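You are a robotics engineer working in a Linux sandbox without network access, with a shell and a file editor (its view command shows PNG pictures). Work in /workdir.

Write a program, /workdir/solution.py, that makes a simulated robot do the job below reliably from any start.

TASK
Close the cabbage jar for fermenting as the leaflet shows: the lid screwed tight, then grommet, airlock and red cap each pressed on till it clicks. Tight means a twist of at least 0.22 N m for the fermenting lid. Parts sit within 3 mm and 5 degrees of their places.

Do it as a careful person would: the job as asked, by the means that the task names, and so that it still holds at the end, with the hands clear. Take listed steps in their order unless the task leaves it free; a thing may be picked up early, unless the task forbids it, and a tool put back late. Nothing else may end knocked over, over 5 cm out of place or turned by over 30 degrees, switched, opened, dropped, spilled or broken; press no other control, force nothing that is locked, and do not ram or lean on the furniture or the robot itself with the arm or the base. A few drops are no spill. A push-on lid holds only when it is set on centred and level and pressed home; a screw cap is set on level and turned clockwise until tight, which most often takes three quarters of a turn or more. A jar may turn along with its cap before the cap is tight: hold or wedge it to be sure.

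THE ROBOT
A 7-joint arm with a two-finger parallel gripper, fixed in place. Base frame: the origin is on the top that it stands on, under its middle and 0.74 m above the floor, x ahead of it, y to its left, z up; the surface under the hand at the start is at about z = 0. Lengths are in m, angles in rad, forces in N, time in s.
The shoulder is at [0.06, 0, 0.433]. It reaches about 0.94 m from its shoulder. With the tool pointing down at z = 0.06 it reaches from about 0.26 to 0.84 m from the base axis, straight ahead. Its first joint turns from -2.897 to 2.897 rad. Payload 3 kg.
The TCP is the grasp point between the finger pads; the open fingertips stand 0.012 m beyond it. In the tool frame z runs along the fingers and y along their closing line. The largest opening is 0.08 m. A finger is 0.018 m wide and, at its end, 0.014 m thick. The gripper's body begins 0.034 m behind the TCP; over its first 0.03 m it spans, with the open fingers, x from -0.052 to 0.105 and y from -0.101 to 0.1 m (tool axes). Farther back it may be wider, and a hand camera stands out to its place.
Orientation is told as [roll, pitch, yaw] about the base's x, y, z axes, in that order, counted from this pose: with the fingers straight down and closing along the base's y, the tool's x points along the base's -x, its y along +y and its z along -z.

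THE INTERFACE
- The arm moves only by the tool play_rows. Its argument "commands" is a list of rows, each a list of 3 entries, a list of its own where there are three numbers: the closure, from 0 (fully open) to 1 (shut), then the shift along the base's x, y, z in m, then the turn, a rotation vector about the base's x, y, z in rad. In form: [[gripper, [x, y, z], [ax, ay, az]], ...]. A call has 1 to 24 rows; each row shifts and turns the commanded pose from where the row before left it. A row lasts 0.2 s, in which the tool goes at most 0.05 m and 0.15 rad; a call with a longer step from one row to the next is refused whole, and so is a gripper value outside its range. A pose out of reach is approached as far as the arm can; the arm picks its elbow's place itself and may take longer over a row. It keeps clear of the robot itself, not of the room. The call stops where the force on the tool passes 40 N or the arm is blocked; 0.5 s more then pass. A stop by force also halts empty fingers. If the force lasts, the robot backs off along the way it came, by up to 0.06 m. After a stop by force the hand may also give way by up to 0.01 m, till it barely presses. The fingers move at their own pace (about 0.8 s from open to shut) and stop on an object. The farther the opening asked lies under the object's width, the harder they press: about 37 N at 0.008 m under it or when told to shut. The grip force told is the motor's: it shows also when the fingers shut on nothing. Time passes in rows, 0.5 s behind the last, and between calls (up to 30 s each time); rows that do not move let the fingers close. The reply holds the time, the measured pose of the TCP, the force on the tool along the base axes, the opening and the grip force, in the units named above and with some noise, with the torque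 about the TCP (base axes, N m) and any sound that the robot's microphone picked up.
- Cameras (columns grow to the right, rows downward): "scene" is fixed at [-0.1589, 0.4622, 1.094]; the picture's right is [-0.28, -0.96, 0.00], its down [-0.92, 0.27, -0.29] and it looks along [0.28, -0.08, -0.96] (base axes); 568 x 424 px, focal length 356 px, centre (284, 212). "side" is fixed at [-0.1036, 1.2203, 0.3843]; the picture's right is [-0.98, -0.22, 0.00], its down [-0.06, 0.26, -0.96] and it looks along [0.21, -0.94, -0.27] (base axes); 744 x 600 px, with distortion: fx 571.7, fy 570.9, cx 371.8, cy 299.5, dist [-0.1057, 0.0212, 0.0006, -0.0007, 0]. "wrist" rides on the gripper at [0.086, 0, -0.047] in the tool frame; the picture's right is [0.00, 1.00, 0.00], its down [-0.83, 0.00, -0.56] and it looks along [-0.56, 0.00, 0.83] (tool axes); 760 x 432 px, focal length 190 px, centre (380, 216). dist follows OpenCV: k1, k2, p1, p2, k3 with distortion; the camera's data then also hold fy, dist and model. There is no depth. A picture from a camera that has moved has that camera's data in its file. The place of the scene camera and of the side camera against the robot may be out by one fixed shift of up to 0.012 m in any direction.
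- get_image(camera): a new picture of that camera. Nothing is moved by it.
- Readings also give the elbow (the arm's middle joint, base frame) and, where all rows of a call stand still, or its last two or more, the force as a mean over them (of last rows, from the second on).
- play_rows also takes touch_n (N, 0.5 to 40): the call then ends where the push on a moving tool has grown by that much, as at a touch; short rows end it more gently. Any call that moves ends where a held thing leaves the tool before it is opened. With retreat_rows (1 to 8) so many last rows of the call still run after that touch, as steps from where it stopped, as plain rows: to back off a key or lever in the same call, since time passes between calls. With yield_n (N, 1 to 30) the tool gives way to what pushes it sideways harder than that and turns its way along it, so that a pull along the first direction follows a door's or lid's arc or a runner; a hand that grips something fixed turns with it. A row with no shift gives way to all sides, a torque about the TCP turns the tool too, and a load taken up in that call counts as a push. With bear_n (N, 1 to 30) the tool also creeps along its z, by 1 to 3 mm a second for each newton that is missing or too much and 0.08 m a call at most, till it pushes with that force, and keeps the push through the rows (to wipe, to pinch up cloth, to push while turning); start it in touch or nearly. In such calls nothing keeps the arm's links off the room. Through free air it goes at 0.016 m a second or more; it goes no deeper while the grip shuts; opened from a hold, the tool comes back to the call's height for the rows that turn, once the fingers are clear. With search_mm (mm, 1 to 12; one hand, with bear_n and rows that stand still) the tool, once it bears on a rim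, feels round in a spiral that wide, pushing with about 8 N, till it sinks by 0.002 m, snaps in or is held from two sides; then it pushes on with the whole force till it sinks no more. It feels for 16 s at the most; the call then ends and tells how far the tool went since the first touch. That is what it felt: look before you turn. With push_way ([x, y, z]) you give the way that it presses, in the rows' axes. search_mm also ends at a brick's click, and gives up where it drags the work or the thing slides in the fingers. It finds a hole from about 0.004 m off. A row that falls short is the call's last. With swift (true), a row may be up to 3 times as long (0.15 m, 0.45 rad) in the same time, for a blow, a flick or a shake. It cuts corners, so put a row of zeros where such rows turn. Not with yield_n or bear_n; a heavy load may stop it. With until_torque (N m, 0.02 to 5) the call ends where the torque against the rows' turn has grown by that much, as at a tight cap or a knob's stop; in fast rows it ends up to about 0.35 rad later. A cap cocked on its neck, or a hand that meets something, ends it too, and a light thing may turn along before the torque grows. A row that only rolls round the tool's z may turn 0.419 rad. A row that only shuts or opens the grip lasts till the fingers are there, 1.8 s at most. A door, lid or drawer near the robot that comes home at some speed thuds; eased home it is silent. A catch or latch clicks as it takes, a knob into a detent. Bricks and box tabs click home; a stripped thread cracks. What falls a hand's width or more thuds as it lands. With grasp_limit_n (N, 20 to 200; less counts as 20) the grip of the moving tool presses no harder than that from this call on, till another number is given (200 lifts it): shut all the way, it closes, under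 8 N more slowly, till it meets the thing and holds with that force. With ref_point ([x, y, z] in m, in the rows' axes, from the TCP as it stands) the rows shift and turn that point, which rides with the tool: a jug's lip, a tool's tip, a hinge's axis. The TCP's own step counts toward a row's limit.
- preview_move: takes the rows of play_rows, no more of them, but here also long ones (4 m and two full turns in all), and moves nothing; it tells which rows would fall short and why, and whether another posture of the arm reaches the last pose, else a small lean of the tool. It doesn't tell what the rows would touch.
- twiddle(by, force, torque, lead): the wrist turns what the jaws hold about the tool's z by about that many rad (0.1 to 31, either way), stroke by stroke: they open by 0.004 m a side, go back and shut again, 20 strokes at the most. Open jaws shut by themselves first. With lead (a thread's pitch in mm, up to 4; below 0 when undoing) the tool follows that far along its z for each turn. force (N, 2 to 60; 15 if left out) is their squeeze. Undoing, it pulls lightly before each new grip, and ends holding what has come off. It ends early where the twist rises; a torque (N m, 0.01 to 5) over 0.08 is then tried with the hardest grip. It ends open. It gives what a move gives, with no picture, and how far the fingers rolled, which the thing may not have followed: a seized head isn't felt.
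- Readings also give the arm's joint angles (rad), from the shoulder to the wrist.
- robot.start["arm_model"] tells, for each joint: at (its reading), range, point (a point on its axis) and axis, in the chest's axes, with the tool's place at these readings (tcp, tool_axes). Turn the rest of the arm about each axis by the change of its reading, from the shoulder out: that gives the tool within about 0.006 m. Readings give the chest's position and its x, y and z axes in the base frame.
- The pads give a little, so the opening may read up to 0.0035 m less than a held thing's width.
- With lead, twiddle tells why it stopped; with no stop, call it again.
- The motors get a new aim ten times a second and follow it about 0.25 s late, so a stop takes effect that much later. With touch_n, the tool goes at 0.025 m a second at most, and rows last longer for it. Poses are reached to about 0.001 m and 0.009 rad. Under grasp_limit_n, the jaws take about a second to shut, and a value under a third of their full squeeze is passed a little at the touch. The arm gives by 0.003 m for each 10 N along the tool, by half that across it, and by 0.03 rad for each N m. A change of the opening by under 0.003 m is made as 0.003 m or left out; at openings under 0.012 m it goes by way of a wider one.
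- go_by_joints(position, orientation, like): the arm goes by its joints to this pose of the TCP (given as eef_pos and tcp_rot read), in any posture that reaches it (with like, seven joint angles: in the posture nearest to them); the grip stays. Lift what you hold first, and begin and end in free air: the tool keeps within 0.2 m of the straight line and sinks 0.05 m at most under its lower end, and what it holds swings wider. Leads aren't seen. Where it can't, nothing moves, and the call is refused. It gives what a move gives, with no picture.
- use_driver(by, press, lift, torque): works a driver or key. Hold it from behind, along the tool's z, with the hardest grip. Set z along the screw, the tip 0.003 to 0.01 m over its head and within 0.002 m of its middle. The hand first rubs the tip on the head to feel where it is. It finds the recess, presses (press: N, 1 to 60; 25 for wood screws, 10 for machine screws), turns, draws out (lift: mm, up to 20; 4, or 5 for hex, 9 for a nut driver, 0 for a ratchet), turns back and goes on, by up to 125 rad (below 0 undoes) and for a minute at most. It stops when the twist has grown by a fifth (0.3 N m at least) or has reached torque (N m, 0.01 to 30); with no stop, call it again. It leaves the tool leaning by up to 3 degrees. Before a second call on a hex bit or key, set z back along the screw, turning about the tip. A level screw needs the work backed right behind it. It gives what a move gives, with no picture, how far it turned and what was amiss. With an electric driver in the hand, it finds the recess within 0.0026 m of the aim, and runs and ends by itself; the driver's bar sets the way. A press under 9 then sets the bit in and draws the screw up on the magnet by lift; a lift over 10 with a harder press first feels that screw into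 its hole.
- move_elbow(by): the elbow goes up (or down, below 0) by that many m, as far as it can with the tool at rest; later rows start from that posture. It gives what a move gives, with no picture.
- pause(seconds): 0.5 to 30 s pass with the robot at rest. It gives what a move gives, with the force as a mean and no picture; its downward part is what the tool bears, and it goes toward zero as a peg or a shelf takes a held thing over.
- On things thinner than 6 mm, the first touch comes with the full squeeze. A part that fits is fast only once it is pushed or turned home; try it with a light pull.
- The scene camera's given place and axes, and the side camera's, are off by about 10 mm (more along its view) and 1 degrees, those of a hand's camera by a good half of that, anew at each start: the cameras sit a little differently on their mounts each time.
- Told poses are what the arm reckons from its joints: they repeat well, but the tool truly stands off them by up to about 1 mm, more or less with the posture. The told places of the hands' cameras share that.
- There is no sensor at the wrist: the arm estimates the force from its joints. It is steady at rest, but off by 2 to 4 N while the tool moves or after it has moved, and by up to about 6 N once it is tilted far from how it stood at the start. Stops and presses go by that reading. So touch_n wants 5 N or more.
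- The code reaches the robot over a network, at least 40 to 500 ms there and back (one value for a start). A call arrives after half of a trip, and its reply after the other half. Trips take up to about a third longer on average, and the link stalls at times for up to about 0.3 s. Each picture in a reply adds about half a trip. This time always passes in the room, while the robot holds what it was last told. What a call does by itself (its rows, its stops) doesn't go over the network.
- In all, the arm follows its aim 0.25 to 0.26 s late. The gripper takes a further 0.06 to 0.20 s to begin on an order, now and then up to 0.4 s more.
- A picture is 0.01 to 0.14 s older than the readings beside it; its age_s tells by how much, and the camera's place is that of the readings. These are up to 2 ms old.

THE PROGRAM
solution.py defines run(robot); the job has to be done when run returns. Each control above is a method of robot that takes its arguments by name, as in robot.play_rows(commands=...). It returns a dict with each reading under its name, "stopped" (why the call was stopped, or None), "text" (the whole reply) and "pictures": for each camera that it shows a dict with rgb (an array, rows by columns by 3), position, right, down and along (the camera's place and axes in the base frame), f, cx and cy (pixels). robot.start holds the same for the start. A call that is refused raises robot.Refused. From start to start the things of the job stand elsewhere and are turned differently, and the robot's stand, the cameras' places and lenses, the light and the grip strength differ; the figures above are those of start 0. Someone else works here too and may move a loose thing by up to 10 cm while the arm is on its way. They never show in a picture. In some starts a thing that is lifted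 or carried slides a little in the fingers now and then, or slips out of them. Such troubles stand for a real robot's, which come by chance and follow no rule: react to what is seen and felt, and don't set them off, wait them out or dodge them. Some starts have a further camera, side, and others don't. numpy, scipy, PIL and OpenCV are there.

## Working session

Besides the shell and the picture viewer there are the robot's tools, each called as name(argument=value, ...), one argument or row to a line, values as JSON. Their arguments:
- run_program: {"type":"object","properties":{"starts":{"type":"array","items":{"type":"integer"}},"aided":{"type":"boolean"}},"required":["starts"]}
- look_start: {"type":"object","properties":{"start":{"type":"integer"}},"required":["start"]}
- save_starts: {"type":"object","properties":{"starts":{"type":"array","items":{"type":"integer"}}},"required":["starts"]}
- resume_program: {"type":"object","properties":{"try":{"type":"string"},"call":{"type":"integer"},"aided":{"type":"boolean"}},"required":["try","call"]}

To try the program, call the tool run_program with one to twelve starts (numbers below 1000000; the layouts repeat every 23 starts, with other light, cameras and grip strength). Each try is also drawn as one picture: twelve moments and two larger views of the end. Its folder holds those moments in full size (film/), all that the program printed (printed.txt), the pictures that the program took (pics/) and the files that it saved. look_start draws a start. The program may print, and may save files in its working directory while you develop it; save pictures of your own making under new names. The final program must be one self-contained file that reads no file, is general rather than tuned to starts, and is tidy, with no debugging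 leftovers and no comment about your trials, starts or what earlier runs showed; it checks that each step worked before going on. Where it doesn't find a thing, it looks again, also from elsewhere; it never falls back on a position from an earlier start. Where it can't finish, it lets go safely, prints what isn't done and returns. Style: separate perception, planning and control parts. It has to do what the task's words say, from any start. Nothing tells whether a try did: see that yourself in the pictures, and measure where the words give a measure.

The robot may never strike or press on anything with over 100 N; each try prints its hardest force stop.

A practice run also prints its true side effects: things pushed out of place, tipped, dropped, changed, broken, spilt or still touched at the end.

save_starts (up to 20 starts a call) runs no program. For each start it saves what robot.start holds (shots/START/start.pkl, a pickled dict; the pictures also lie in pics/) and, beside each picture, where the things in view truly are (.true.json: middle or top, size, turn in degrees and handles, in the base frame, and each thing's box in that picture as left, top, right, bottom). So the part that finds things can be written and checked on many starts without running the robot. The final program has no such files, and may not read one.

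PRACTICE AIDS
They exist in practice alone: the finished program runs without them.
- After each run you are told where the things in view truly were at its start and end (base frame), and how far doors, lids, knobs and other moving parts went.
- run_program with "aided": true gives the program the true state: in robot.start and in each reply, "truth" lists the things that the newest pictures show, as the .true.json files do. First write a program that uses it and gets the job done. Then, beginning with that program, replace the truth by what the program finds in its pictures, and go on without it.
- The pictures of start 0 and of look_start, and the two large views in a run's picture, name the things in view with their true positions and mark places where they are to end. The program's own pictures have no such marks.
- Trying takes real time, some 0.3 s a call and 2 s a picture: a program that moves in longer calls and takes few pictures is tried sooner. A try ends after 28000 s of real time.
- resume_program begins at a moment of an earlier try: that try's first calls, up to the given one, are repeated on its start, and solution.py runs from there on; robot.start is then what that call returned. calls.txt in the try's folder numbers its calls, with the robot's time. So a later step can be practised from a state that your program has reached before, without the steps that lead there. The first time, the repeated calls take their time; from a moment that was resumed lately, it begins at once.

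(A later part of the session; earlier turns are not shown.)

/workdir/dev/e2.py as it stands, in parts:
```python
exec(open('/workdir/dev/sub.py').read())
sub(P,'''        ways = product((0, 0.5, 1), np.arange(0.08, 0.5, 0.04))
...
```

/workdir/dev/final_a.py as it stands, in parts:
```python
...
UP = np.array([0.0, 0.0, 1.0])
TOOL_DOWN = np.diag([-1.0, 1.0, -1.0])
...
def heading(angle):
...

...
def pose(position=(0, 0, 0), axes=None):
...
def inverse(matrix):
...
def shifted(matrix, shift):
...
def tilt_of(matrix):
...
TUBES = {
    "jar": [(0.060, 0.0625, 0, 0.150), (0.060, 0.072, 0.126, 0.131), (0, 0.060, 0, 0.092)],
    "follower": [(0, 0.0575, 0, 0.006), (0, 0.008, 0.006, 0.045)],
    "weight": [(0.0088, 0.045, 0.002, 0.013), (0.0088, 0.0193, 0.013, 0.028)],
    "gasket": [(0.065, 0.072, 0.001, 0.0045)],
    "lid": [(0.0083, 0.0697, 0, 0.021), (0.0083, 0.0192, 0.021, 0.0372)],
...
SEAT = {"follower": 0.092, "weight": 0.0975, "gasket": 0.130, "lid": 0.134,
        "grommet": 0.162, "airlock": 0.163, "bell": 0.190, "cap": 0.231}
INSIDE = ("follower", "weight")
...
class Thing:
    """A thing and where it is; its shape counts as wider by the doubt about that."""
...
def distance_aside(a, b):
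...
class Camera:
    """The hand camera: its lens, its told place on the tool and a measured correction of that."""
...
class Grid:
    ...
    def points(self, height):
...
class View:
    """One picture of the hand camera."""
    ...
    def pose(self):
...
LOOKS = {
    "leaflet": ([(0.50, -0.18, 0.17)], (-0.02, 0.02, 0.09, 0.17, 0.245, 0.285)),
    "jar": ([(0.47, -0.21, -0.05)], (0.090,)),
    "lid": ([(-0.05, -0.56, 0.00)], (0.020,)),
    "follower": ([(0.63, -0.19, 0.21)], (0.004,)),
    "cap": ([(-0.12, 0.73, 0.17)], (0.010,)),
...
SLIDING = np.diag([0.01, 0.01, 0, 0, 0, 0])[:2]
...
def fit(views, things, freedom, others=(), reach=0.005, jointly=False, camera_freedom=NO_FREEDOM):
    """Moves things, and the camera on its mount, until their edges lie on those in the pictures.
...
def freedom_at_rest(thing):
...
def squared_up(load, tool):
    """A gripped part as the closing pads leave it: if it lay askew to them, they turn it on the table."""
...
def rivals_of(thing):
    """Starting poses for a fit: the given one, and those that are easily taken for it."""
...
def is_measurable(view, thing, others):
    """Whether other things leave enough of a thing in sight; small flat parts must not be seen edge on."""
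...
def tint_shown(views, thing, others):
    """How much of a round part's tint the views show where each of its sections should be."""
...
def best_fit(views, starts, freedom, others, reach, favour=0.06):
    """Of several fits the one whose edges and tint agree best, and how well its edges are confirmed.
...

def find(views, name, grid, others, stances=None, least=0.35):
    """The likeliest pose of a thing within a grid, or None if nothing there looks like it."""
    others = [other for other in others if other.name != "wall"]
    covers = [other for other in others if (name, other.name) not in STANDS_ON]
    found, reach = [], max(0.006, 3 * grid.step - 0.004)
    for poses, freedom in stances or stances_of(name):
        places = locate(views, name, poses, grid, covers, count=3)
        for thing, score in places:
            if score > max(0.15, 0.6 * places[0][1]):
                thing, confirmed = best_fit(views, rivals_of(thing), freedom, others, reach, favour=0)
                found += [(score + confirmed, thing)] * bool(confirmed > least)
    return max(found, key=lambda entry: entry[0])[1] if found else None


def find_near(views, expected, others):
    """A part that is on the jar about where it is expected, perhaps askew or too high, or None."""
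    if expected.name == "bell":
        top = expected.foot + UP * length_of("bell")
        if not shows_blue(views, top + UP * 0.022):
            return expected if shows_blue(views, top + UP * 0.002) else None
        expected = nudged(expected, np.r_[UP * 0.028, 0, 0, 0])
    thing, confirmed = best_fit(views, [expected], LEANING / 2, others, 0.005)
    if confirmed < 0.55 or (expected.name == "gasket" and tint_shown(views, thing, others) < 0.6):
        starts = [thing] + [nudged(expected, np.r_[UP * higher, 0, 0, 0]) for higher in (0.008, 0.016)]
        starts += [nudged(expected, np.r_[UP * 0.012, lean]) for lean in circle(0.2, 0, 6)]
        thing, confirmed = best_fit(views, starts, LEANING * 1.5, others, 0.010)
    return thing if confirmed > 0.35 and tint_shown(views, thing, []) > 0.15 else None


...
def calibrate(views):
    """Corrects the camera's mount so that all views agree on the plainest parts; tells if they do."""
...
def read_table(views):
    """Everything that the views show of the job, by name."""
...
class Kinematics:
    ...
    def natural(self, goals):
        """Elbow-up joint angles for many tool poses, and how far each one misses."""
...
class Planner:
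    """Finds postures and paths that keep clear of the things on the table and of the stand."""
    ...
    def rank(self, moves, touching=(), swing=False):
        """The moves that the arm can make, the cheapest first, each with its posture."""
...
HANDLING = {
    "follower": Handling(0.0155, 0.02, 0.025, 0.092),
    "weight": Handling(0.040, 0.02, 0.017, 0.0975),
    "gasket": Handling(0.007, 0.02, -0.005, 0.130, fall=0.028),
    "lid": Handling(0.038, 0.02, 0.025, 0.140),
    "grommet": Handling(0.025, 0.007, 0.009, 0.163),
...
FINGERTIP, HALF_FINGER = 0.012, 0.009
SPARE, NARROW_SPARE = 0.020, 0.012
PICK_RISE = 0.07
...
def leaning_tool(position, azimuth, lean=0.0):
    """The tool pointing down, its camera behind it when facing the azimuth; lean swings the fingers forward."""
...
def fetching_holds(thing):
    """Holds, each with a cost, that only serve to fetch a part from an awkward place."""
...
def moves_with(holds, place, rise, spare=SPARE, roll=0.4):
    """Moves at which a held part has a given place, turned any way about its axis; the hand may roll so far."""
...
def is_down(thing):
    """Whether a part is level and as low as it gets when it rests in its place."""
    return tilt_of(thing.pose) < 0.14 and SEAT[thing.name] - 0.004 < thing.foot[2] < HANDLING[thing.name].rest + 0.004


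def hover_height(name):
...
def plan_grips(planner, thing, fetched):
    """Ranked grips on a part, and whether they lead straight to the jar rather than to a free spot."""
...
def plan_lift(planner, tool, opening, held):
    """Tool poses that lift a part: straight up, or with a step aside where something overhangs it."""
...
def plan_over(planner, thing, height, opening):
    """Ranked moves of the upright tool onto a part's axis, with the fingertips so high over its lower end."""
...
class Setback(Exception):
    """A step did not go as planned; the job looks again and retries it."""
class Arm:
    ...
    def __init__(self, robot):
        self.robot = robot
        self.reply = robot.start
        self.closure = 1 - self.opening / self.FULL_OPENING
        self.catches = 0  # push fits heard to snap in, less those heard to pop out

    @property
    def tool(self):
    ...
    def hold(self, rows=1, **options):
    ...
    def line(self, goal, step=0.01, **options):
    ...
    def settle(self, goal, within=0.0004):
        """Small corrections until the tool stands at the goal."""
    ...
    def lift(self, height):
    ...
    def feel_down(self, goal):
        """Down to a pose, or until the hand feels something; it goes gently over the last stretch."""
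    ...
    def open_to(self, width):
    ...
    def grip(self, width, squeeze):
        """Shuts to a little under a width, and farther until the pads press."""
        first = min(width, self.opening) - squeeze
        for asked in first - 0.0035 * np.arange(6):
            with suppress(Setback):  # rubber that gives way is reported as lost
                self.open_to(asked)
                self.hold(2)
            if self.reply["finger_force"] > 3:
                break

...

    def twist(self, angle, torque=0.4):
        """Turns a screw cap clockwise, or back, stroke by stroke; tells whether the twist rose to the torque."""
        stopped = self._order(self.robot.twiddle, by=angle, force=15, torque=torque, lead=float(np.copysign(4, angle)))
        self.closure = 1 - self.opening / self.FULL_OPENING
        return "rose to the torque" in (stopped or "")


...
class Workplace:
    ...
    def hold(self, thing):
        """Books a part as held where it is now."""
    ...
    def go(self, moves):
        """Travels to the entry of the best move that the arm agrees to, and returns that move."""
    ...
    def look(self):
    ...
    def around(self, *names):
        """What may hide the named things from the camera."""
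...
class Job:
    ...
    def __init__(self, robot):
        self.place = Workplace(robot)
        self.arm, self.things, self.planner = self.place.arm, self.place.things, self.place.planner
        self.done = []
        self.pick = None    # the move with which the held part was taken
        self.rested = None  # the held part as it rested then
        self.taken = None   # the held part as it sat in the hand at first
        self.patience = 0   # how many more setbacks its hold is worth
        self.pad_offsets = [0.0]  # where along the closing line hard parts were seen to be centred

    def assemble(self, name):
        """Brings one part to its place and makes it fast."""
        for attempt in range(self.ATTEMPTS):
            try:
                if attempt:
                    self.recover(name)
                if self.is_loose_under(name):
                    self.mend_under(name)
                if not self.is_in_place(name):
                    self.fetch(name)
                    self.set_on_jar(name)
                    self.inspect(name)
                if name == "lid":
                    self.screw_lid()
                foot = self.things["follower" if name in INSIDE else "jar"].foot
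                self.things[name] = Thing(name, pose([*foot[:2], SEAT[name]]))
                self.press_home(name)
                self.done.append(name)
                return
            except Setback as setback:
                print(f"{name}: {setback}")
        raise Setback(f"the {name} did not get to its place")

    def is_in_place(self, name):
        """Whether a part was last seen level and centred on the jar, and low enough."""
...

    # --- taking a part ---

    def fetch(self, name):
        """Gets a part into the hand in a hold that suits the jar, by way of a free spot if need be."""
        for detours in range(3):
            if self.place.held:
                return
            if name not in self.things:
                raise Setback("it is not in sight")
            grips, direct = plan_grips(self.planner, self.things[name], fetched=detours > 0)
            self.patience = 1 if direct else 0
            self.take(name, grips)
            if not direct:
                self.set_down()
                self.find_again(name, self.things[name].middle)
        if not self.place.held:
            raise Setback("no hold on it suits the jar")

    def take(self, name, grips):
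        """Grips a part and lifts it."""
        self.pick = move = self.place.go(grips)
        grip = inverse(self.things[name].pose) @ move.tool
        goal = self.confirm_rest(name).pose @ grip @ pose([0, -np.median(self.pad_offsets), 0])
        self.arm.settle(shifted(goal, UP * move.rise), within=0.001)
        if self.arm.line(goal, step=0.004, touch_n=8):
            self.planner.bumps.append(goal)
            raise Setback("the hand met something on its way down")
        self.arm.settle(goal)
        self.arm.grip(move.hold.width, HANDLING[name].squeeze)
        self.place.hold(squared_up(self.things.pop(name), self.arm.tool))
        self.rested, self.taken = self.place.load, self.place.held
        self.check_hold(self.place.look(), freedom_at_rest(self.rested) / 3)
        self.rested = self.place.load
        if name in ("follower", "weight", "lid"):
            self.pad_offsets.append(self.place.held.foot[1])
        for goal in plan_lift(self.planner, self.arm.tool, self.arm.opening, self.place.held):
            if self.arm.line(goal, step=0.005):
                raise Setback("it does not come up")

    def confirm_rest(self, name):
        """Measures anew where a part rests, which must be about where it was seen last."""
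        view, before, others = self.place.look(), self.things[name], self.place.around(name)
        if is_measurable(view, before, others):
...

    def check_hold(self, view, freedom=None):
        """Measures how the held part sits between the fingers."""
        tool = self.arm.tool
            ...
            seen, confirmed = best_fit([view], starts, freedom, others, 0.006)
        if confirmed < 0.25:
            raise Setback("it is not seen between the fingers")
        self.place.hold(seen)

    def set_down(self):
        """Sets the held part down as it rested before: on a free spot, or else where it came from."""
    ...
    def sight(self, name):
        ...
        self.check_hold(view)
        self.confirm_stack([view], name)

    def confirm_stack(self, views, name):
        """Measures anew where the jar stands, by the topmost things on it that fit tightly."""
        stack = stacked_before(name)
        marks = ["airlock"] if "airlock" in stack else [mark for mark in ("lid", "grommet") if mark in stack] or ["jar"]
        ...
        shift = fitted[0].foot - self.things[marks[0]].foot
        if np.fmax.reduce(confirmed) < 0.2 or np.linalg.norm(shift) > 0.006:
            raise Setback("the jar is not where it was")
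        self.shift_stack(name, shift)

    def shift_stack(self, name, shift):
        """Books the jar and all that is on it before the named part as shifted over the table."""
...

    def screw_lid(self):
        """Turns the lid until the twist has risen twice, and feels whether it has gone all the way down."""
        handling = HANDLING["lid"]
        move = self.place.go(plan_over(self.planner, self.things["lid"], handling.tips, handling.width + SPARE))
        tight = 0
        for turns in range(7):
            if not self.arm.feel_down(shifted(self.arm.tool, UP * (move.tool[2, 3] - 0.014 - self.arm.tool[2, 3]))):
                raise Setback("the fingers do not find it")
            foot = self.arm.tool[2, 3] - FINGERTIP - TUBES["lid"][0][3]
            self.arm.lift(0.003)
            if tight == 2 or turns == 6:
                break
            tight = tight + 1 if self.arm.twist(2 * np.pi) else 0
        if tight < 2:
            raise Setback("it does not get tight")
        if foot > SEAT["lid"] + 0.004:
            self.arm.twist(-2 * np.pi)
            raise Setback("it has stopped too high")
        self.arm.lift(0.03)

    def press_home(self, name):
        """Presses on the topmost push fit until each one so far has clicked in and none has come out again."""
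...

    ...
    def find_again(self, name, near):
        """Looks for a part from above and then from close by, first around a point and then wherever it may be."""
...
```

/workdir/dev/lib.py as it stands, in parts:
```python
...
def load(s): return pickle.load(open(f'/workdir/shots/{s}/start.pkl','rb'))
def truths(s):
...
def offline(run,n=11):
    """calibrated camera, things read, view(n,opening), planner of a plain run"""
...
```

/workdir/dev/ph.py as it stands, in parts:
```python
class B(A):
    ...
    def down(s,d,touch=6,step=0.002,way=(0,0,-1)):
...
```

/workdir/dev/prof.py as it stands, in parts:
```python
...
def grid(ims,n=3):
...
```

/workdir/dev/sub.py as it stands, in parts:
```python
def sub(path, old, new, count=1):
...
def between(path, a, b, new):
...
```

resume_program(
  try="068_start200",
  call=349,
  aided=true,
)

```text
start 200: the program crashed; ended at 770 s after 21 calls; force stops 2, the hardest at 40 N; side effects: kraut lid is still touched; picture: runs/070_start200/film.png
truly, at the start (base frame, m): cabbage jar middle [0.343, -0.195, 0.075], turned -14.0 degrees; cabbage follower middle [0.261, 0.049, 0.023], turned -170.0 degrees; stoneware weight middle [0.204, 0.201, 0.014], turned 27.0 degrees; jar gasket middle [0.545, 0.02, 0.018], turned -124.0 degrees; airlock bell middle [0.24, -0.548, 0.018], turned 114.0 degrees; fermenting lid middle [0.32, -0.435, 0.019], turned 101.0 degrees; lid grommet middle [0.208, -0.247, 0.009], turned 110.0 degrees; airlock body middle [0.187, -0.56, 0.018], turned 2.0 degrees; airlock cap middle [0.489, -0.538, 0.006], turned -121.0 degrees; gasket rest middle [0.545, 0.02, 0.008], turned -124.0 degrees
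truly, at the end (base frame, m): cabbage jar middle [0.344, -0.195, 0.075], turned -34.0 degrees; cabbage follower middle [0.345, -0.196, 0.115], turned 145.0 degrees; stoneware weight middle [0.344, -0.196, 0.111], turned -164.0 degrees; jar gasket middle [0.344, -0.195, 0.132], turned 150.0 degrees; airlock bell middle [0.24, -0.548, 0.018], turned 114.0 degrees; fermenting lid middle [0.344, -0.195, 0.153], turned -77.0 degrees; lid grommet middle [0.208, -0.247, 0.009], turned 110.0 degrees; airlock body middle [0.187, -0.56, 0.018], turned 2.0 degrees; airlock cap middle [0.489, -0.538, 0.006], turned -121.0 degrees; airlock block middle [0.184, -0.425, 0.012], turned -93.0 degrees; gasket rest middle [0.544, 0.02, 0.008], turned -124.0 degrees
 True [0.3431, -0.1951, 0.1704]
True 688.9 [0.3425, -0.1949, 0.1718] [0.0, 0.012, -1.871] the twist at the wrist rose to the torque asked for | ['strokes: 3'] {'jar': ([0.343, -0.195, 0.075], 0, -15.0), 'lid': ([0.343, -0.195, 0.153], 0, -59.0)}
   feel True [0.3425, -0.195, 0.168]
True 721.4 [0.3434, -0.1955, 0.17] [0.002, 0.0, -0.346] the twist at the wrist rose to the torque asked for | ['strokes: 3'] {'jar': ([0.342, -0.195, 0.075], 0, -16.0), 'lid': ([0.342, -0.195, 0.153], 0, -59.0)}
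   feel True [0.3433, -0.1953, 0.168]
True 754.0 [0.3439, -0.1944, 0.1729] [0.0, -0.003, -0.072] the twist at the wrist rose to the torque asked for | ['strokes: 4'] {'jar': ([0.344, -0.194, 0.075], 0, -28.0), 'lid': ([0.344, -0.194, 0.153], 0, -72.0)}
   feel True [0.3435, -0.1945, 0.1679]
False 766.0 [0.3437, -0.1944, 0.1719] [0.0, -0.002, -1.485] the force on the tool passed its limit at 40 N (the readings are from after the stop); the commanded pose is now the measured one | ['strokes: 2'] {'jar': ([0.344, -0.194, 0.075], 0, -35.0), 'lid': ([0.344, -0.194, 0.153], 0, -78.0)}
   feel True [0.3445, -0.1946, 0.1717]
Traceback (most recent call last):
  File "solution.py", line 2021, in run
    print('   feel',arm.feel_down(shifted(arm.tool,UP*(0.157-arm.tool[2,3]))),arm.reply['eef_pos']); arm.lift(0.003)
                                                                                                     ~~~~~~~~^^^^^^^
  File "solution.py", line 1461, in lift
    return self.line(shifted(self.tool, UP * height), step=0.005)
           ~~~~~~~~~^^^^^^^^^^^^^^^^^^^^^^^^^^^^^^^^^^^^^^^^^^^^^
  File "solution.py", line 1444, in line
    return self.play([(shift / count, turn / count)] * count, **options)
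           ~~~~~~~~~^^^^^^^^^^^^^^^^^^^^^^^^^^^^^^^^^^^^^^^^^^^^^^^^^^^^
  File "solution.py", line 1434, in play
    if self._order(self.robot.play_rows, commands=rows[first:first + 24], **options):
       ~~~~~~~~~~~^^^^^^^^^^^^^^^^^^^^^^^^^^^^^^^^^^^^^^^^^^^^^^^^^^^^^^^^^^^^^^^^^^
  File "solution.py", line 1411, in _order
    return self._note(control(**arguments))
           ~~~~~~~~~~^^^^^^^^^^^^^^^^^^^^^^
  File "solution.py", line 1419, in _note
    raise Setback("it has slipped out of the fingers")
<run_path>.Setback: it has slipped out of the fingers
```

```bash
cd /workdir; cat > /tmp/probe.py <<'EOF'
def run(robot):
    r=robot.start
    print(' | '.join(l for l in r['text'].split('\n') if not l.startswith(('joint','elbow','chest','truth')))[:900])
EOF
cat /tmp/probe.py > solution.py
```

```text
(no output)
```

resume_program(
  try="068_start200",
  call=350,
)

```text
start 200: the program ran to its end; ended at 667 s after 0 calls; force stops 0; side effects: none; picture: runs/071_start200/film.png
truly, at the start (base frame, m): cabbage jar middle [0.343, -0.195, 0.075], turned -14.0 degrees; cabbage follower middle [0.261, 0.049, 0.023], turned -170.0 degrees; stoneware weight middle [0.204, 0.201, 0.014], turned 27.0 degrees; jar gasket middle [0.545, 0.02, 0.018], turned -124.0 degrees; airlock bell middle [0.24, -0.548, 0.018], turned 114.0 degrees; fermenting lid middle [0.32, -0.435, 0.019], turned 101.0 degrees; lid grommet middle [0.208, -0.247, 0.009], turned 110.0 degrees; airlock body middle [0.187, -0.56, 0.018], turned 2.0 degrees; airlock cap middle [0.489, -0.538, 0.006], turned -121.0 degrees; gasket rest middle [0.545, 0.02, 0.008], turned -124.0 degrees
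truly, at the end (base frame, m): cabbage jar middle [0.343, -0.195, 0.075], turned -14.0 degrees; cabbage follower middle [0.343, -0.196, 0.115], turned 164.0 degrees; stoneware weight middle [0.344, -0.195, 0.111], turned -145.0 degrees; jar gasket middle [0.342, -0.195, 0.132], turned 169.0 degrees; airlock bell middle [0.24, -0.548, 0.018], turned 114.0 degrees; fermenting lid middle [0.343, -0.195, 0.155], turned 124.0 degrees; lid grommet middle [0.208, -0.247, 0.009], turned 110.0 degrees; airlock body middle [0.187, -0.56, 0.018], turned 2.0 degrees; airlock cap middle [0.489, -0.538, 0.006], turned -121.0 degrees; airlock block middle [0.184, -0.425, 0.012], turned -93.0 degrees; gasket rest middle [0.544, 0.02, 0.008], turned -124.0 degrees
clock: 666.4 | eef_pos: [0.3428, -0.195, 0.1723] | tcp_rot: [0.007, -0.004, 0.345] | contact_force: [0.2, -1.4, -1.7] | mean force: [0.08, -1.41, -1.65] | wrist_torque: [0.25, -0.04, 0.06] | gripper_width: 0.0575 | finger_force: 0.0 | fingers rolled: 6.283 | strokes: 4
```

resume_program(
  try="068_start200",
  call=353,
)

```text
start 200: the program ran to its end; ended at 697 s after 0 calls; force stops 0; side effects: none; picture: runs/072_start200/film.png
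truly, at the start (base frame, m): cabbage jar middle [0.343, -0.195, 0.075], turned -14.0 degrees; cabbage follower middle [0.261, 0.049, 0.023], turned -170.0 degrees; stoneware weight middle [0.204, 0.201, 0.014], turned 27.0 degrees; jar gasket middle [0.545, 0.02, 0.018], turned -124.0 degrees; airlock bell middle [0.24, -0.548, 0.018], turned 114.0 degrees; fermenting lid middle [0.32, -0.435, 0.019], turned 101.0 degrees; lid grommet middle [0.208, -0.247, 0.009], turned 110.0 degrees; airlock body middle [0.187, -0.56, 0.018], turned 2.0 degrees; airlock cap middle [0.489, -0.538, 0.006], turned -121.0 degrees; gasket rest middle [0.545, 0.02, 0.008], turned -124.0 degrees
truly, at the end (base frame, m): cabbage jar middle [0.343, -0.195, 0.075], turned -16.0 degrees; cabbage follower middle [0.343, -0.196, 0.115], turned 162.0 degrees; stoneware weight middle [0.344, -0.195, 0.111], turned -147.0 degrees; jar gasket middle [0.342, -0.195, 0.132], turned 167.0 degrees; airlock bell middle [0.24, -0.548, 0.018], turned 114.0 degrees; fermenting lid middle [0.343, -0.195, 0.153], turned -60.0 degrees; lid grommet middle [0.208, -0.247, 0.009], turned 110.0 degrees; airlock body middle [0.187, -0.56, 0.018], turned 2.0 degrees; airlock cap middle [0.489, -0.538, 0.006], turned -121.0 degrees; airlock block middle [0.184, -0.425, 0.012], turned -93.0 degrees; gasket rest middle [0.544, 0.02, 0.008], turned -124.0 degrees
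clock: 697.2 | eef_pos: [0.343, -0.1947, 0.1706] | tcp_rot: [0.0, 0.0, 0.185] | contact_force: [0.3, -0.3, 0.8] | mean force: [0.43, -0.31, 0.95] | wrist_torque: [0.15, 0.01, -0.06] | gripper_width: 0.057 | finger_force: 0.0 | fingers rolled: 2.862 | strokes: 4 | stopped: the twist at the wrist rose to the torque asked for
```

resume_program(
  try="068_start200",
  call=359,
)

```text
start 200: the program ran to its end; ended at 784 s after 0 calls; force stops 0; side effects: none; picture: runs/073_start200/film.png
truly, at the start (base frame, m): cabbage jar middle [0.343, -0.195, 0.075], turned -14.0 degrees; cabbage follower middle [0.261, 0.049, 0.023], turned -170.0 degrees; stoneware weight middle [0.204, 0.201, 0.014], turned 27.0 degrees; jar gasket middle [0.545, 0.02, 0.018], turned -124.0 degrees; airlock bell middle [0.24, -0.548, 0.018], turned 114.0 degrees; fermenting lid middle [0.32, -0.435, 0.019], turned 101.0 degrees; lid grommet middle [0.208, -0.247, 0.009], turned 110.0 degrees; airlock body middle [0.187, -0.56, 0.018], turned 2.0 degrees; airlock cap middle [0.489, -0.538, 0.006], turned -121.0 degrees; gasket rest middle [0.545, 0.02, 0.008], turned -124.0 degrees
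truly, at the end (base frame, m): cabbage jar middle [0.335, -0.194, 0.075], turned -56.0 degrees; cabbage follower middle [0.335, -0.195, 0.115], turned 123.0 degrees; stoneware weight middle [0.335, -0.195, 0.111], turned 176.0 degrees; jar gasket middle [0.334, -0.194, 0.132], turned 130.0 degrees; airlock bell middle [0.24, -0.548, 0.018], turned 114.0 degrees; fermenting lid middle [0.335, -0.194, 0.153], turned -100.0 degrees; lid grommet middle [0.208, -0.247, 0.009], turned 110.0 degrees; airlock body middle [0.187, -0.56, 0.018], turned 2.0 degrees; airlock cap middle [0.489, -0.538, 0.006], turned -121.0 degrees; airlock block middle [0.184, -0.425, 0.012], turned -93.0 degrees; gasket rest middle [0.544, 0.02, 0.008], turned -124.0 degrees
clock: 783.8 | eef_pos: [0.3353, -0.1933, 0.1727] | tcp_rot: [-0.003, 0.003, -3.093] | contact_force: [-0.5, 0.0, 0.7] | mean force: [-0.45, 0.1, 0.75] | wrist_torque: [-0.02, -0.2, 0.1] | gripper_width: 0.0588 | finger_force: 0.0 | fingers rolled: 3.63 | strokes: 6 | stopped: the twist at the wrist rose to the torque asked for
```

```bash
cd /workdir; for d in runs/0{48,51,52,54,56,57,58,60,62,68}_*; do echo -n "$(basename $d | sed 's/start//'):"; awk '{if($4=="twiddle") printf "%d,", $2-p; p=$2}' $d/calls.txt; echo -n " "; done; echo; cat runs/0{48,51,52,54,56,57,58,60,62}_*/printed.txt | awk '/^screw_lid/{f=1;s="";next} f&&/^   stop/{ if($0~/twist at the wrist/) s=s "R"; else if($0~/changed by as much/) s=s "."; else s=s "[" $0 "]"; next} f&&!/^   /{print s; f=0}' | sort | uniq -c | cut -c1-250
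```

```text
048_14:30,35,13, 048_15:20,28,13, 048_16: 048_17:29,36,28, 048_18: 048_19:29,27,24, 048_20:20,34,15, 048_22:29,26,13, 051_1: 051_12: 051_14: 051_3: 051_4: 051_7: 052_0: 052_1: 052_12: 052_13: 052_14: 052_3: 052_7: 054_1:31,29,30, 054_13:30,27,14, 054_18:14,5,4,3,29,4, 054_3:20,26,12, 056_1:31,28,35, 056_13:30,35,14, 056_15:20,36,18, 056_16:20,35,37, 056_18:29,34,14, 056_3:20,34,13, 057_16:20,37,12, 057_18:29,27,13, 057_19:30,25,14, 057_2:21,26,13, 057_21:20,29,32, 057_4:21,28,17, 058_4:21,36,26, 058_46:30,27,17, 058_51:20,27,28, 058_52:20,35,14, 058_53:21,44,14, 058_54:21,35,32, 058_55:30,26,13, 058_56:29,26,13, 058_57:30,35,14, 058_58:20,27,14, 058_60:29,26,12, 058_61:31,36,47, 060_47:21,28,40, 060_48:21,35,15, 060_49:29,27,17, 060_62:21,27,12, 060_63:20,36,13, 060_64:31,27,13, 060_65:21,28,13, 060_67:30,26,32, 060_68:29,44,14, 060_79:30,18,22, 060_82:30,25,12, 060_89:20,27,15, 062_101:30,34,12, 062_70:31,27,12, 062_78:20,27,14, 068_200:31,27,26,53,37,13,14,56,16,17, 068_201:30,27,15, 068_202: 068_203:21,26,15, 068_204:30,27,27, 068_205:29,35,13, 068_206: 068_207:21,44,16, 068_208:32,28,17, 068_209:21,27,13, 068_210:20,34,14, 068_211:20,36,17, 
      8 
     47 ..R.R.
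      1 .[   stop t 514.1 [0.3476, -0.0915, 0.1778] [-11.1, -2.7, 9.0] the force on the tool passed its limit at 40 N (the readings are from ].[   stop t 521.4 [0.3375, -0.1004, 0.177] [-1.0, -0.8, 0.1] the force on the tool passed its limit at 40 N 
      1 [   stop t 325.8 [0.3524, -0.0894, 0.1741] [0.8, -1.8, -1.7] stopped in row 12: the force on the tool passed its limit at 40 N (the].R.R.
```

```bash
cd /workdir; cat > /tmp/a.py <<'EOF'
exec(open('/workdir/dev/lib.py').read())
cam,T,view,P=offline('068_start206')
T.pop('follower'); K=P.arm
print(K.low.round(2),K.high.round(2),K.points.round(3))
def reach(name,lean,z):
    b=1.38; best=None
    rs=np.arange(0.78,0.96,0.002)
    tools=[leaning_tool(heading(b)*r+UP*z,b,np.radians(lean)) for r in rs]
    j,m=K.natural(tools); ok=m<3e-4
    return rs[ok].max().round(3), j[ok][-1].round(2)
for lean in (0,15,30,45,55,65,75): print(lean,reach('weight',lean,0.03))
for r in (0.84,0.85,0.86,0.87,0.884,0.9,0.92):
  row=[]
  for name in ('follower','weight','lid','grommet','bell','cap'):
    T2={k:t for k,t in T.items() if k in('jar',)}; w=Thing(name,pose(heading(1.384)*r)); T2[name]=w; P2=Planner(K,T2)
    mv=moves_with(fetching_holds(w),w.pose,PICK_RISE,NARROW_SPARE); rk=P2.rank(mv,[name])
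    row.append('%s %d %s'%(name,len(rk),rk and int(np.degrees(np.arccos(-rk[0].tool[2,2])))))
  print(r,row)
EOF
python3 /tmp/a.py
```

```text
[-2.86 -1.73 -2.86  0.1  -2.86 -0.58 -3.65] [2.86 1.73 2.86 3.04 2.86 3.12 2.08] [[ 0.06   0.     0.433]
 [ 0.06   0.     0.433]
 [ 0.023 -0.042  0.744]
 [ 0.073  0.021  0.759]
 [ 0.293  0.292  0.578]
 [ 0.293  0.292  0.578]
 [ 0.349  0.36   0.472]]
0 (np.float64(0.788), array([1.46, 1.52, 0.  , 0.59, 0.  , 1.03, 0.08]))
15 (np.float64(0.83), array([ 1.46,  1.58, -0.01,  0.56, -0.02,  0.73,  0.09]))
30 (np.float64(0.856), array([ 1.46,  1.65, -0.02,  0.55, -0.05,  0.42,  0.13]))
45 (np.float64(0.86), array([ 1.47,  1.68, -0.1 ,  0.64, -0.11,  0.04,  0.26]))
55 (np.float64(0.844), array([ 1.55,  1.68, -0.16,  0.77,  0.23, -0.26,  0.01]))Traceback (most recent call last):
  File "/tmp/a.py", line 11, in <module>
    for lean in (0,15,30,45,55,65,75): print(lean,reach('weight',lean,0.03))
                                                  ~~~~~^^^^^^^^^^^^^^^^^^^^
  File "/tmp/a.py", line 10, in reach
    return rs[ok].max().round(3), j[ok][-1].round(2)
           ~~~~~~~~~~^^
    return umr_maximum(a, axis, None, out, keepdims, initial, where)
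ValueError: zero-size array to reduction operation maximum which has no identity
```

```bash
cd /workdir; python3 - <<'EOF'
import glob,re,collections,numpy as np
D=collections.defaultdict(list)
for f in [f for n in ('054','056','057','058','060','062') for f in glob.glob(f'runs/{n}_*/printed.txt')]:
    ph=None;k=0;last={}
    for l in open(f):
        m=re.match(r'(take|set_on_jar|inspect|set_down|find_jar_again|find_again|recover)\b',l)
        if m: ph=m[1];k=0;continue
        m=re.match(r'  pic (\d+) fit (\w+) (\d+) conf ([\d.]+).*err \[(.*?)\]',l)
        if m and ph in('take','set_on_jar','inspect'):
            e=np.array(m[5].split(),float)
            if np.linalg.norm(e)<15:
                if m[1] not in last: k+=1
                last[m[1]]=((ph+(str(min(k,2)) if ph=='take' else ''),m[2]),(float(m[4]),e,f[5:-12]))
        m=re.match(r'  pic (\d+) stack (\S+) conf \[(.*?)\].*err \[(.*?)\]',l)
        if m and ph=='set_on_jar':
            c=np.fmax.reduce(np.array(m[3].split(),float))
            if np.isfinite(c): D['stack',m[2]].append((c,np.array(m[4].split(),float),f[5:-12]))
    for key,v in last.values(): D[key].append(v)
for k in sorted(D):
    c=np.sort([v[0] for v in D[k]]); e=np.array([v[1] for v in D[k]])
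    print('%-22s n%3d conf %s med %.2f  exy p50 %.1f max %.1f  ez %.1f..%.1f'%(' '.join(k),len(c),c[:3].round(2),np.median(c),np.median(np.hypot(*e[:,:2].T)),np.hypot(*e[:,:2].T).max(),e[:,2].min(),e[:,2].max()))
EOF
```

```text
inspect airlock        n 38 conf [0.59 0.6  0.6 ] med 0.76  exy p50 0.8 max 1.7  ez -1.5..1.6
inspect cap            n 32 conf [0.62 0.67 0.7 ] med 0.83  exy p50 0.9 max 1.9  ez -3.1..1.4
inspect follower       n 43 conf [0.43 0.45 0.48] med 0.59  exy p50 0.8 max 1.8  ez -2.3..0.4
inspect gasket         n 43 conf [0.57 0.59 0.59] med 0.74  exy p50 0.8 max 2.3  ez -9.8..1.3
inspect grommet        n 40 conf [0.55 0.66 0.66] med 0.71  exy p50 0.8 max 1.8  ez -2.4..1.6
inspect lid            n 43 conf [0.43 0.51 0.52] med 0.60  exy p50 0.7 max 1.8  ez -2.5..0.6
inspect weight         n 43 conf [0.52 0.54 0.54] med 0.65  exy p50 0.8 max 1.7  ez -2.5..0.9
set_on_jar airlock     n 77 conf [0.24 0.57 0.62] med 0.76  exy p50 1.1 max 4.0  ez -5.0..8.5
set_on_jar bell        n 90 conf [0.63 0.64 0.65] med 0.77  exy p50 1.3 max 3.4  ez -5.3..2.2
set_on_jar cap         n 84 conf [0.64 0.69 0.72] med 0.83  exy p50 1.2 max 11.3  ez -1.1..3.3
set_on_jar follower    n 86 conf [0.41 0.43 0.43] med 0.56  exy p50 0.9 max 1.6  ez -2.2..0.6
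set_on_jar gasket      n 88 conf [0.22 0.51 0.53] med 0.75  exy p50 0.8 max 6.1  ez -1.2..13.1
set_on_jar grommet     n 70 conf [0.53 0.55 0.56] med 0.66  exy p50 1.2 max 3.9  ez -2.1..2.7
set_on_jar lid         n 86 conf [0.5  0.5  0.51] med 0.62  exy p50 0.9 max 1.9  ez -1.2..1.7
set_on_jar weight      n 86 conf [0.53 0.54 0.54] med 0.65  exy p50 0.8 max 1.7  ez -0.9..1.8
stack airlock          n173 conf [0.48 0.5  0.55] med 0.74  exy p50 0.9 max 2.7  ez 0.0..1.0
stack jar              n338 conf [0.21 0.22 0.24] med 0.45  exy p50 0.8 max 3.7  ez 0.0..0.0
stack lid              n 81 conf [0.31 0.34 0.4 ] med 0.53  exy p50 0.8 max 2.0  ez -0.4..-0.4
stack lid+grommet      n 44 conf [0.25 0.28 0.4 ] med 0.56  exy p50 1.2 max 3.4  ez -0.4..-0.4
take1 airlock          n 78 conf [0.42 0.51 0.58] med 0.74  exy p50 1.1 max 2.2  ez -1.8..1.6
take1 bell             n 59 conf [0.68 0.72 0.74] med 0.85  exy p50 0.9 max 4.0  ez -0.5..2.1
take1 cap              n 54 conf [0.51 0.65 0.7 ] med 0.83  exy p50 0.9 max 1.8  ez -1.4..1.0
take1 follower         n 58 conf [0.48 0.51 0.52] med 0.59  exy p50 0.9 max 1.7  ez -0.7..-0.5
take1 gasket           n 49 conf [0.45 0.69 0.71] med 0.85  exy p50 0.8 max 2.6  ez -0.3..0.4
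take1 grommet          n 79 conf [0.53 0.54 0.54] med 0.73  exy p50 1.0 max 2.9  ez -2.7..2.6
take1 lid              n 45 conf [0.38 0.47 0.48] med 0.56  exy p50 0.7 max 2.8  ez -0.4..-0.4
take1 weight           n 65 conf [0.35 0.35 0.36] med 0.50  exy p50 0.9 max 1.9  ez 0.0..0.2
take2 airlock          n 68 conf [0.25 0.41 0.49] med 0.66  exy p50 1.3 max 10.6  ez -1.7..1.6
take2 bell             n 58 conf [0.55 0.55 0.59] med 0.71  exy p50 1.1 max 9.3  ez -1.5..1.9
take2 cap              n 52 conf [0.56 0.56 0.59] med 0.78  exy p50 1.0 max 3.7  ez -1.4..1.0
take2 follower         n 57 conf [0.3  0.31 0.38] med 0.62  exy p50 0.9 max 1.8  ez -1.1..-0.5
take2 gasket           n 49 conf [0.34 0.35 0.37] med 0.69  exy p50 1.1 max 3.9  ez -0.8..0.4
take2 grommet          n 70 conf [0.35 0.39 0.39] med 0.61  exy p50 1.3 max 6.2  ez -2.7..2.6
take2 lid              n 44 conf [0.32 0.35 0.38] med 0.55  exy p50 1.1 max 2.5  ez -0.5..-0.3
take2 weight           n 64 conf [0.26 0.28 0.3 ] med 0.49  exy p50 0.9 max 3.6  ez -0.1..0.2
```

```bash
cd /workdir; cat > /tmp/b.py <<'EOF'
exec(open('/workdir/dev/lib.py').read())
from PIL import Image
def cam_of(s):
    S=load(s); tool=pose(S['eef_pos'],Rotation.from_euler('xyz',S['tcp_rot']).as_matrix()@TOOL_DOWN); return Camera(S['pictures']['wrist'],tool)
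if len(sys.argv)<2:
    for s in (0,1,2,200,202,209): c=cam_of(s); print(c.told_mount[:3].round(4).ravel(),c.lens[0,0])
    sys.exit()
for run in sys.argv[1:]:
    s=int(run.split('start')[1]); cam=cam_of(0)
    files=sorted(glob.glob(f'/workdir/runs/{run}/pics/*_wrist.png'),key=lambda f:int(f.split('/')[-1].split('_')[0]))
    P=[]
    for f in files[:12]:
        p=json.load(open(f[:-3]+'json')); p['rgb']=np.array(Image.open(f).convert('RGB')); P.append(p)
    cam.lens=np.array([[P[0]['f'],0,P[0]['cx']-.5],[0,P[0]['f'],P[0]['cy']-.5],[0,0,1]])
    V=[View(cam,p,0.08) for p in P[1:]]
    ok=calibrate(V); T=read_table(V); W=truths(s%23); out=[]; E=[]
    for k,t in T.items():
        if k=='wall': continue
        c=fit(V,[t],SLIDING/100,[o for o in T.values() if o is not t and o.name!='wall'],0.0004)[1][0]
        out.append('%s %.2f'%(k[:3],c))
        if k in W and k in('lid','follower','cap','bell','weight','gasket'): E.append((t.middle-W[k].middle)[:2]*1000)
    print(run,ok,' '.join(out),'missing',sorted(set(LOOKS)-set(T)),'err',np.mean(E,0).round(1),np.abs(E).max().round(1),flush=True)
EOF
python3 /tmp/b.py; export OMP_NUM_THREADS=1; cd runs; ls -d 068_* | xargs -n6 -P2 python3 /tmp/b.py
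```

```text
[ 1.600e-03 -8.276e-01 -5.613e-01  8.630e-02  1.000e+00  1.700e-03
  4.000e-04  6.000e-04  6.000e-04 -5.613e-01  8.276e-01 -4.770e-02] 190.3
[ 4.000e-04 -8.261e-01 -5.635e-01  8.510e-02  1.000e+00 -2.000e-04
  1.100e-03  3.000e-04 -1.100e-03 -5.635e-01  8.261e-01 -4.800e-02] 190.3
[ 1.700e-03 -8.258e-01 -5.640e-01  8.520e-02  1.000e+00  1.300e-03
  1.200e-03  1.000e-04 -2.000e-04 -5.640e-01  8.258e-01 -4.780e-02] 190.3
[-1.700e-03 -8.265e-01 -5.629e-01  8.520e-02  1.000e+00 -1.100e-03
 -1.400e-03 -2.000e-04  5.000e-04 -5.629e-01  8.265e-01 -4.780e-02] 190.3
[-2.900e-03 -8.279e-01 -5.609e-01  8.630e-02  1.000e+00 -2.000e-03
 -2.300e-03 -5.000e-04  8.000e-04 -5.609e-01  8.279e-01 -4.790e-02] 190.3
[ 1.800e-03 -8.271e-01 -5.621e-01  8.440e-02  1.000e+00  2.200e-03
 -1.000e-04 -4.000e-04  1.300e-03 -5.621e-01  8.271e-01 -4.430e-02] 190.3
068_start206 True lea 0.68 jar 0.48 lid 0.71 fol 0.74 cap 0.85 bel 0.86 gas 0.78 res 0.69 blo 0.64 wei 0.65 air 0.67 gro 0.76 missing [] err [-0.9  0.5] 1.6
068_start200 True lea 0.72 jar 0.57 lid 0.77 fol 0.74 cap 0.90 bel 0.92 gas 0.85 res 0.74 blo 0.74 wei 0.69 air 0.71 gro 0.69 missing [] err [ 0.8 -0.6] 1.3
068_start201 True lea 0.84 jar 0.65 lid 0.83 fol 0.76 cap 0.91 bel 0.91 gas 0.81 res 0.80 blo 0.81 wei 0.73 air 0.84 gro 0.82 missing [] err [-0.7  0.3] 1.7
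068_start207 True lea 0.66 jar 0.43 lid 0.70 fol 0.70 cap 0.80 bel 0.83 gas 0.72 res 0.64 blo 0.70 wei 0.56 air 0.62 gro 0.69 missing [] err [-0.3  0.2] 1.3
068_start202 True lea 0.66 jar 0.46 lid 0.66 fol 0.66 cap 0.78 bel 0.82 gas 0.72 res 0.64 blo 0.73 wei 0.51 air 0.59 gro 0.70 missing [] err [-1.6 -0.5] 3.0
068_start208 True lea 0.68 jar 0.50 lid 0.72 fol 0.73 cap 0.88 bel 0.90 gas 0.79 res 0.73 blo 0.73 wei 0.72 air 0.67 gro 0.76 missing [] err [-0.  -0.6] 1.2
068_start203 True lea 0.73 jar 0.61 lid 0.82 fol 0.77 cap 0.90 bel 0.92 gas 0.87 res 0.80 blo 0.79 wei 0.71 air 0.75 gro 0.82 missing [] err [-0.7 -0.4] 1.1
068_start209 True lea 0.79 jar 0.53 lid 0.77 fol 0.77 cap 0.85 bel 0.89 gas 0.83 res 0.72 blo 0.73 wei 0.58 air 0.70 gro 0.76 missing [] err [-1.  -0.1] 1.7
068_start204 True lea 0.70 jar 0.56 lid 0.75 fol 0.76 cap 0.89 bel 0.87 gas 0.85 res 0.77 blo 0.72 wei 0.69 air 0.66 gro 0.78 missing [] err [0.5 0.9] 1.6
068_start210 True lea 0.71 jar 0.63 lid 0.76 fol 0.74 cap 0.88 bel 0.88 gas 0.83 res 0.77 blo 0.79 wei 0.72 air 0.79 gro 0.74 missing [] err [-0.2 -1. ] 1.3
068_start205 True lea 0.66 jar 0.44 lid 0.71 fol 0.77 cap 0.81 bel 0.89 gas 0.72 res 0.65 blo 0.73 wei 0.62 air 0.71 gro 0.75 missing [] err [-0.8 -1.3] 1.8
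068_start211 True lea 0.70 jar 0.57 lid 0.77 fol 0.72 cap 0.89 bel 0.88 gas 0.83 res 0.74 blo 0.76 wei 0.62 air 0.78 gro 0.77 missing [] err [0.3 1.2] 2.0
```

```bash
cd /workdir; python3 - <<'EOF'
exec(open('/workdir/dev/sub.py').read())
# tolerance in height
sub(T,'''    """Whether a part is level and as low as it gets when it rests in its place."""
    return tilt_of(thing.pose) < 0.14 and SEAT[thing.name] - 0.004 < thing.foot[2] < HANDLING[thing.name].rest + 0.004
''','''    """Whether a part is level and as low as it gets when it rests in its place."""
    highest = HANDLING[thing.name].rest + (0.008 if thing.name in INSIDE else 0.004)
    return tilt_of(thing.pose) < 0.14 and SEAT[thing.name] - 0.010 < thing.foot[2] < highest
''')
sub(S,'''def find(views, name, grid, others, stances=None, least=0.35):
''','''def find(views, name, grid, others, stances=None):
''')
sub(S,'''    found, reach = [], max(0.006, 3 * grid.step - 0.004)
''','''    found, reach = [], max(0.006, 3 * grid.step - 0.004)
    least = 0.27 if name == "jar" else 0.35  # glass shows faint edges
''')
sub(S,'''    return thing if confirmed > 0.35 and tint_shown(views, thing, []) > 0.15 else None
''','''    tint = tint_shown(views, thing, [])
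    return thing if tint > 0.15 and confirmed + 0.2 * tint > 0.38 else None
''')
# twist
sub(A,'''        self.closure = 1 - self.opening / self.FULL_OPENING
        return "rose to the torque"''','''        self.closure = 1 - self.opening / self.FULL_OPENING
        if self.reply["finger_force"] > 1.5:
            self.open_to(self.opening + SPARE)
        return "rose to the torque"''')
sub(A,"def twist(self, angle, torque=0.4):","def twist(self, angle, torque=0.36):")
between(J,'    def screw_lid(self):','    def press_home(self, name):','''    def screw_lid(self):
        """Turns the lid until the twist rises, tries it once more, and feels whether it has gone all the way down."""
        handling = HANDLING["lid"]
        move = self.place.go(plan_over(self.planner, self.things["lid"], handling.tips, handling.width + SPARE))
        rises = 0
        for turns in range(6):
            if not self.arm.feel_down(shifted(self.arm.tool, UP * (move.tool[2, 3] - 0.014 - self.arm.tool[2, 3]))):
                raise Setback("the fingers do not find it")
            foot = self.arm.tool[2, 3] - FINGERTIP - TUBES["lid"][0][3]
            self.arm.lift(0.003)
            if rises == 2 or turns == 5:
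                break
            rises += self.arm.twist(np.pi if rises else 2 * np.pi)
        if not rises:
            raise Setback("it does not get tight")
        if foot > SEAT["lid"] + 0.004:
            self.arm.twist(-2 * np.pi)
            raise Setback("it has stopped too high")
        self.arm.lift(0.03)

''')
# rigour
sub(J,'''        self.pad_offsets = [0.0]  # where''','''        self.rigour = 1.0   # how much of the usual agreement a picture must show
        self.pad_offsets = [0.0]  # where''')
sub(J,'''        """Brings one part to its place and makes it fast."""
''','''        """Brings one part to its place and makes it fast."""
        self.rigour = 1.0
''')
sub(J,'''    # --- taking a part ---
''','''    def unseen(self, complaint):
        """A setback by sight; dull pictures may be all that is wrong, so the next ones have to show less."""
        self.rigour *= 0.6
        return Setback(complaint)

    # --- taking a part ---
''')
between(J,'    def fetch(self, name):','    def check_hold(self','''    def fetch(self, name):
        """Gets a part into the hand in a hold that suits the jar, by way of a free spot if need be."""
        fetched = False
        for _ in range(4):
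            if self.place.held:
                return
            if name not in self.things:
                raise Setback("it is not in sight")
            grips, direct = plan_grips(self.planner, self.things[name], fetched)
            self.patience = 1 if direct else 0
            self.take(name, grips)
            if self.place.held and not direct:
                self.set_down()
                self.find_again(name, self.things[name].middle)
                fetched = True
        if not self.place.held:
            raise Setback("no hold on it suits the jar")

    def take(self, name, grips):
        """Grips a part and lifts it, unless it is seen from close by to lie the other way round."""
        self.pick = move = self.place.go(grips)
        planned, seen = self.things[name], self.confirm_rest(name)
        if planned.axis @ seen.axis < 0:
            return
        self.reach_for(seen.pose @ inverse(planned.pose) @ move.tool @ pose([0, -np.median(self.pad_offsets), 0]))
        self.arm.grip(move.hold.width, HANDLING[name].squeeze)
        self.place.hold(squared_up(self.things.pop(name), self.arm.tool))
        self.rested, self.taken = self.place.load, self.place.held
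        self.check_hold(self.place.look(), freedom_at_rest(self.rested) / 3)
        self.rested = self.place.load
        if name in ("follower", "weight", "lid"):
            self.pad_offsets.append(self.place.held.foot[1])
        for goal in plan_lift(self.planner, self.arm.tool, self.arm.opening, self.place.held):
            if self.arm.line(goal, step=0.005):
                raise Setback("it does not come up")

    def reach_for(self, goal):
        """Brings the open fingers down to a grip; if they touch just short of it, they stay a little higher."""
        self.arm.settle(shifted(goal, UP * PICK_RISE), within=0.001)
        if not self.arm.line(goal, step=0.004, touch_n=8):
            self.arm.settle(goal)
        elif self.arm.tool[2, 3] < goal[2, 3] + 0.004:
            self.arm.lift(0.003)
        else:
            self.planner.bumps.append(goal)
            raise Setback("the hand met something on its way down")

    def confirm_rest(self, name):
        """Measures anew where a part rests, which must be about where it was seen last."""
        view, rivals, others = self.place.look(), rivals_of(self.things[name]), self.place.around(name)
        if is_measurable(view, rivals[0], others):
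            thing, confirmed = best_fit([view], rivals, freedom_at_rest(rivals[0]), others, 0.005)
            if confirmed < 0.3 * self.rigour or min(distance_aside(thing, rival) for rival in rivals) > 0.008:
                raise self.unseen("it is not where it was")
            self.things[name] = thing
        return self.things[name]

''')
sub(J,'''        if confirmed < 0.25:
            raise Setback("it is not seen between the fingers")''','''        if confirmed < 0.25 * self.rigour:
            raise self.unseen("it is not seen between the fingers")''')
sub(J,'''        self.confirm_stack([view], name)

    def confirm_stack(self, views, name):
        """Measures anew where the jar stands, by the topmost things on it that fit tightly."""
''','''        if not self.confirm_stack([view], name, 0.2 * self.rigour):
            raise self.unseen("the jar is not where it was")

    def confirm_stack(self, views, name, least):
        """Measures anew where the jar stands, by the topmost things on it that fit tightly; tells if it is there."""
''')
sub(J,'''        if np.fmax.reduce(confirmed) < 0.2 or np.linalg.norm(shift) > 0.006:
            raise Setback("the jar is not where it was")
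        self.shift_stack(name, shift)
''','''        if np.fmax.reduce(confirmed) < least or np.linalg.norm(shift) > 0.006:
            return False
        self.shift_stack(name, shift)
        return True
''')
sub(J,'''        with suppress(Setback):
            self.confirm_stack(views, name)
            return views
''','''        if self.confirm_stack(views, name, 0.2):
            return views
''')
EOF
grep -n "PICK_RISE" src/*.py | cut -c1-150; cat dev/sub.py
```

```text
src/c_tasks.py:30:PICK_RISE = 0.07
src/c_tasks.py:161:    direct = planner.rank(moves_with(onward_costs(planner, thing), thing.pose, PICK_RISE), [thing.name])
src/c_tasks.py:164:    moves = moves_with(fetching_holds(thing), thing.pose, PICK_RISE, NARROW_SPARE)
src/c_tasks.py:176:        return np.array([shifted(tool, aside + UP * rise) for rise in np.linspace(0.025, PICK_RISE, 7)])
src/c_tasks.py:207:        moves = [Move(place @ hold.tool, min(hold.width + NARROW_SPARE, 0.08), PICK_RISE) for place in places]
src/c_tasks.py:210:            regrips = planner.supposing(there).rank(moves_with(onward, there.pose, PICK_RISE), [thing.name])
src/e_job.py:181:        self.arm.settle(shifted(goal, UP * PICK_RISE), within=0.001)
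src/e_job.py:476:                self.let_go(PICK_RISE)
def sub(path, old, new, count=1):
    s=open(path).read()
    assert s.count(old)>=1, (path, old)
    open(path,'w').write(s.replace(old,new,count))
def between(path, a, b, new):
    s=open(path).read(); i=s.index(a); j=s.index(b,i) if b else len(s)
    open(path,'w').write(s[:i]+new+s[j:])
G,W,V,F,T3,S,K,P,T,CV,A,J=['/workdir/src/'+n+'.py' for n in 'a_geometry a_world b1_view b2_find b3_fit b4_scene c_kin c_plan c_tasks c_views d_arm e_job'.split()]
L='/workdir/dev/log.py'
```

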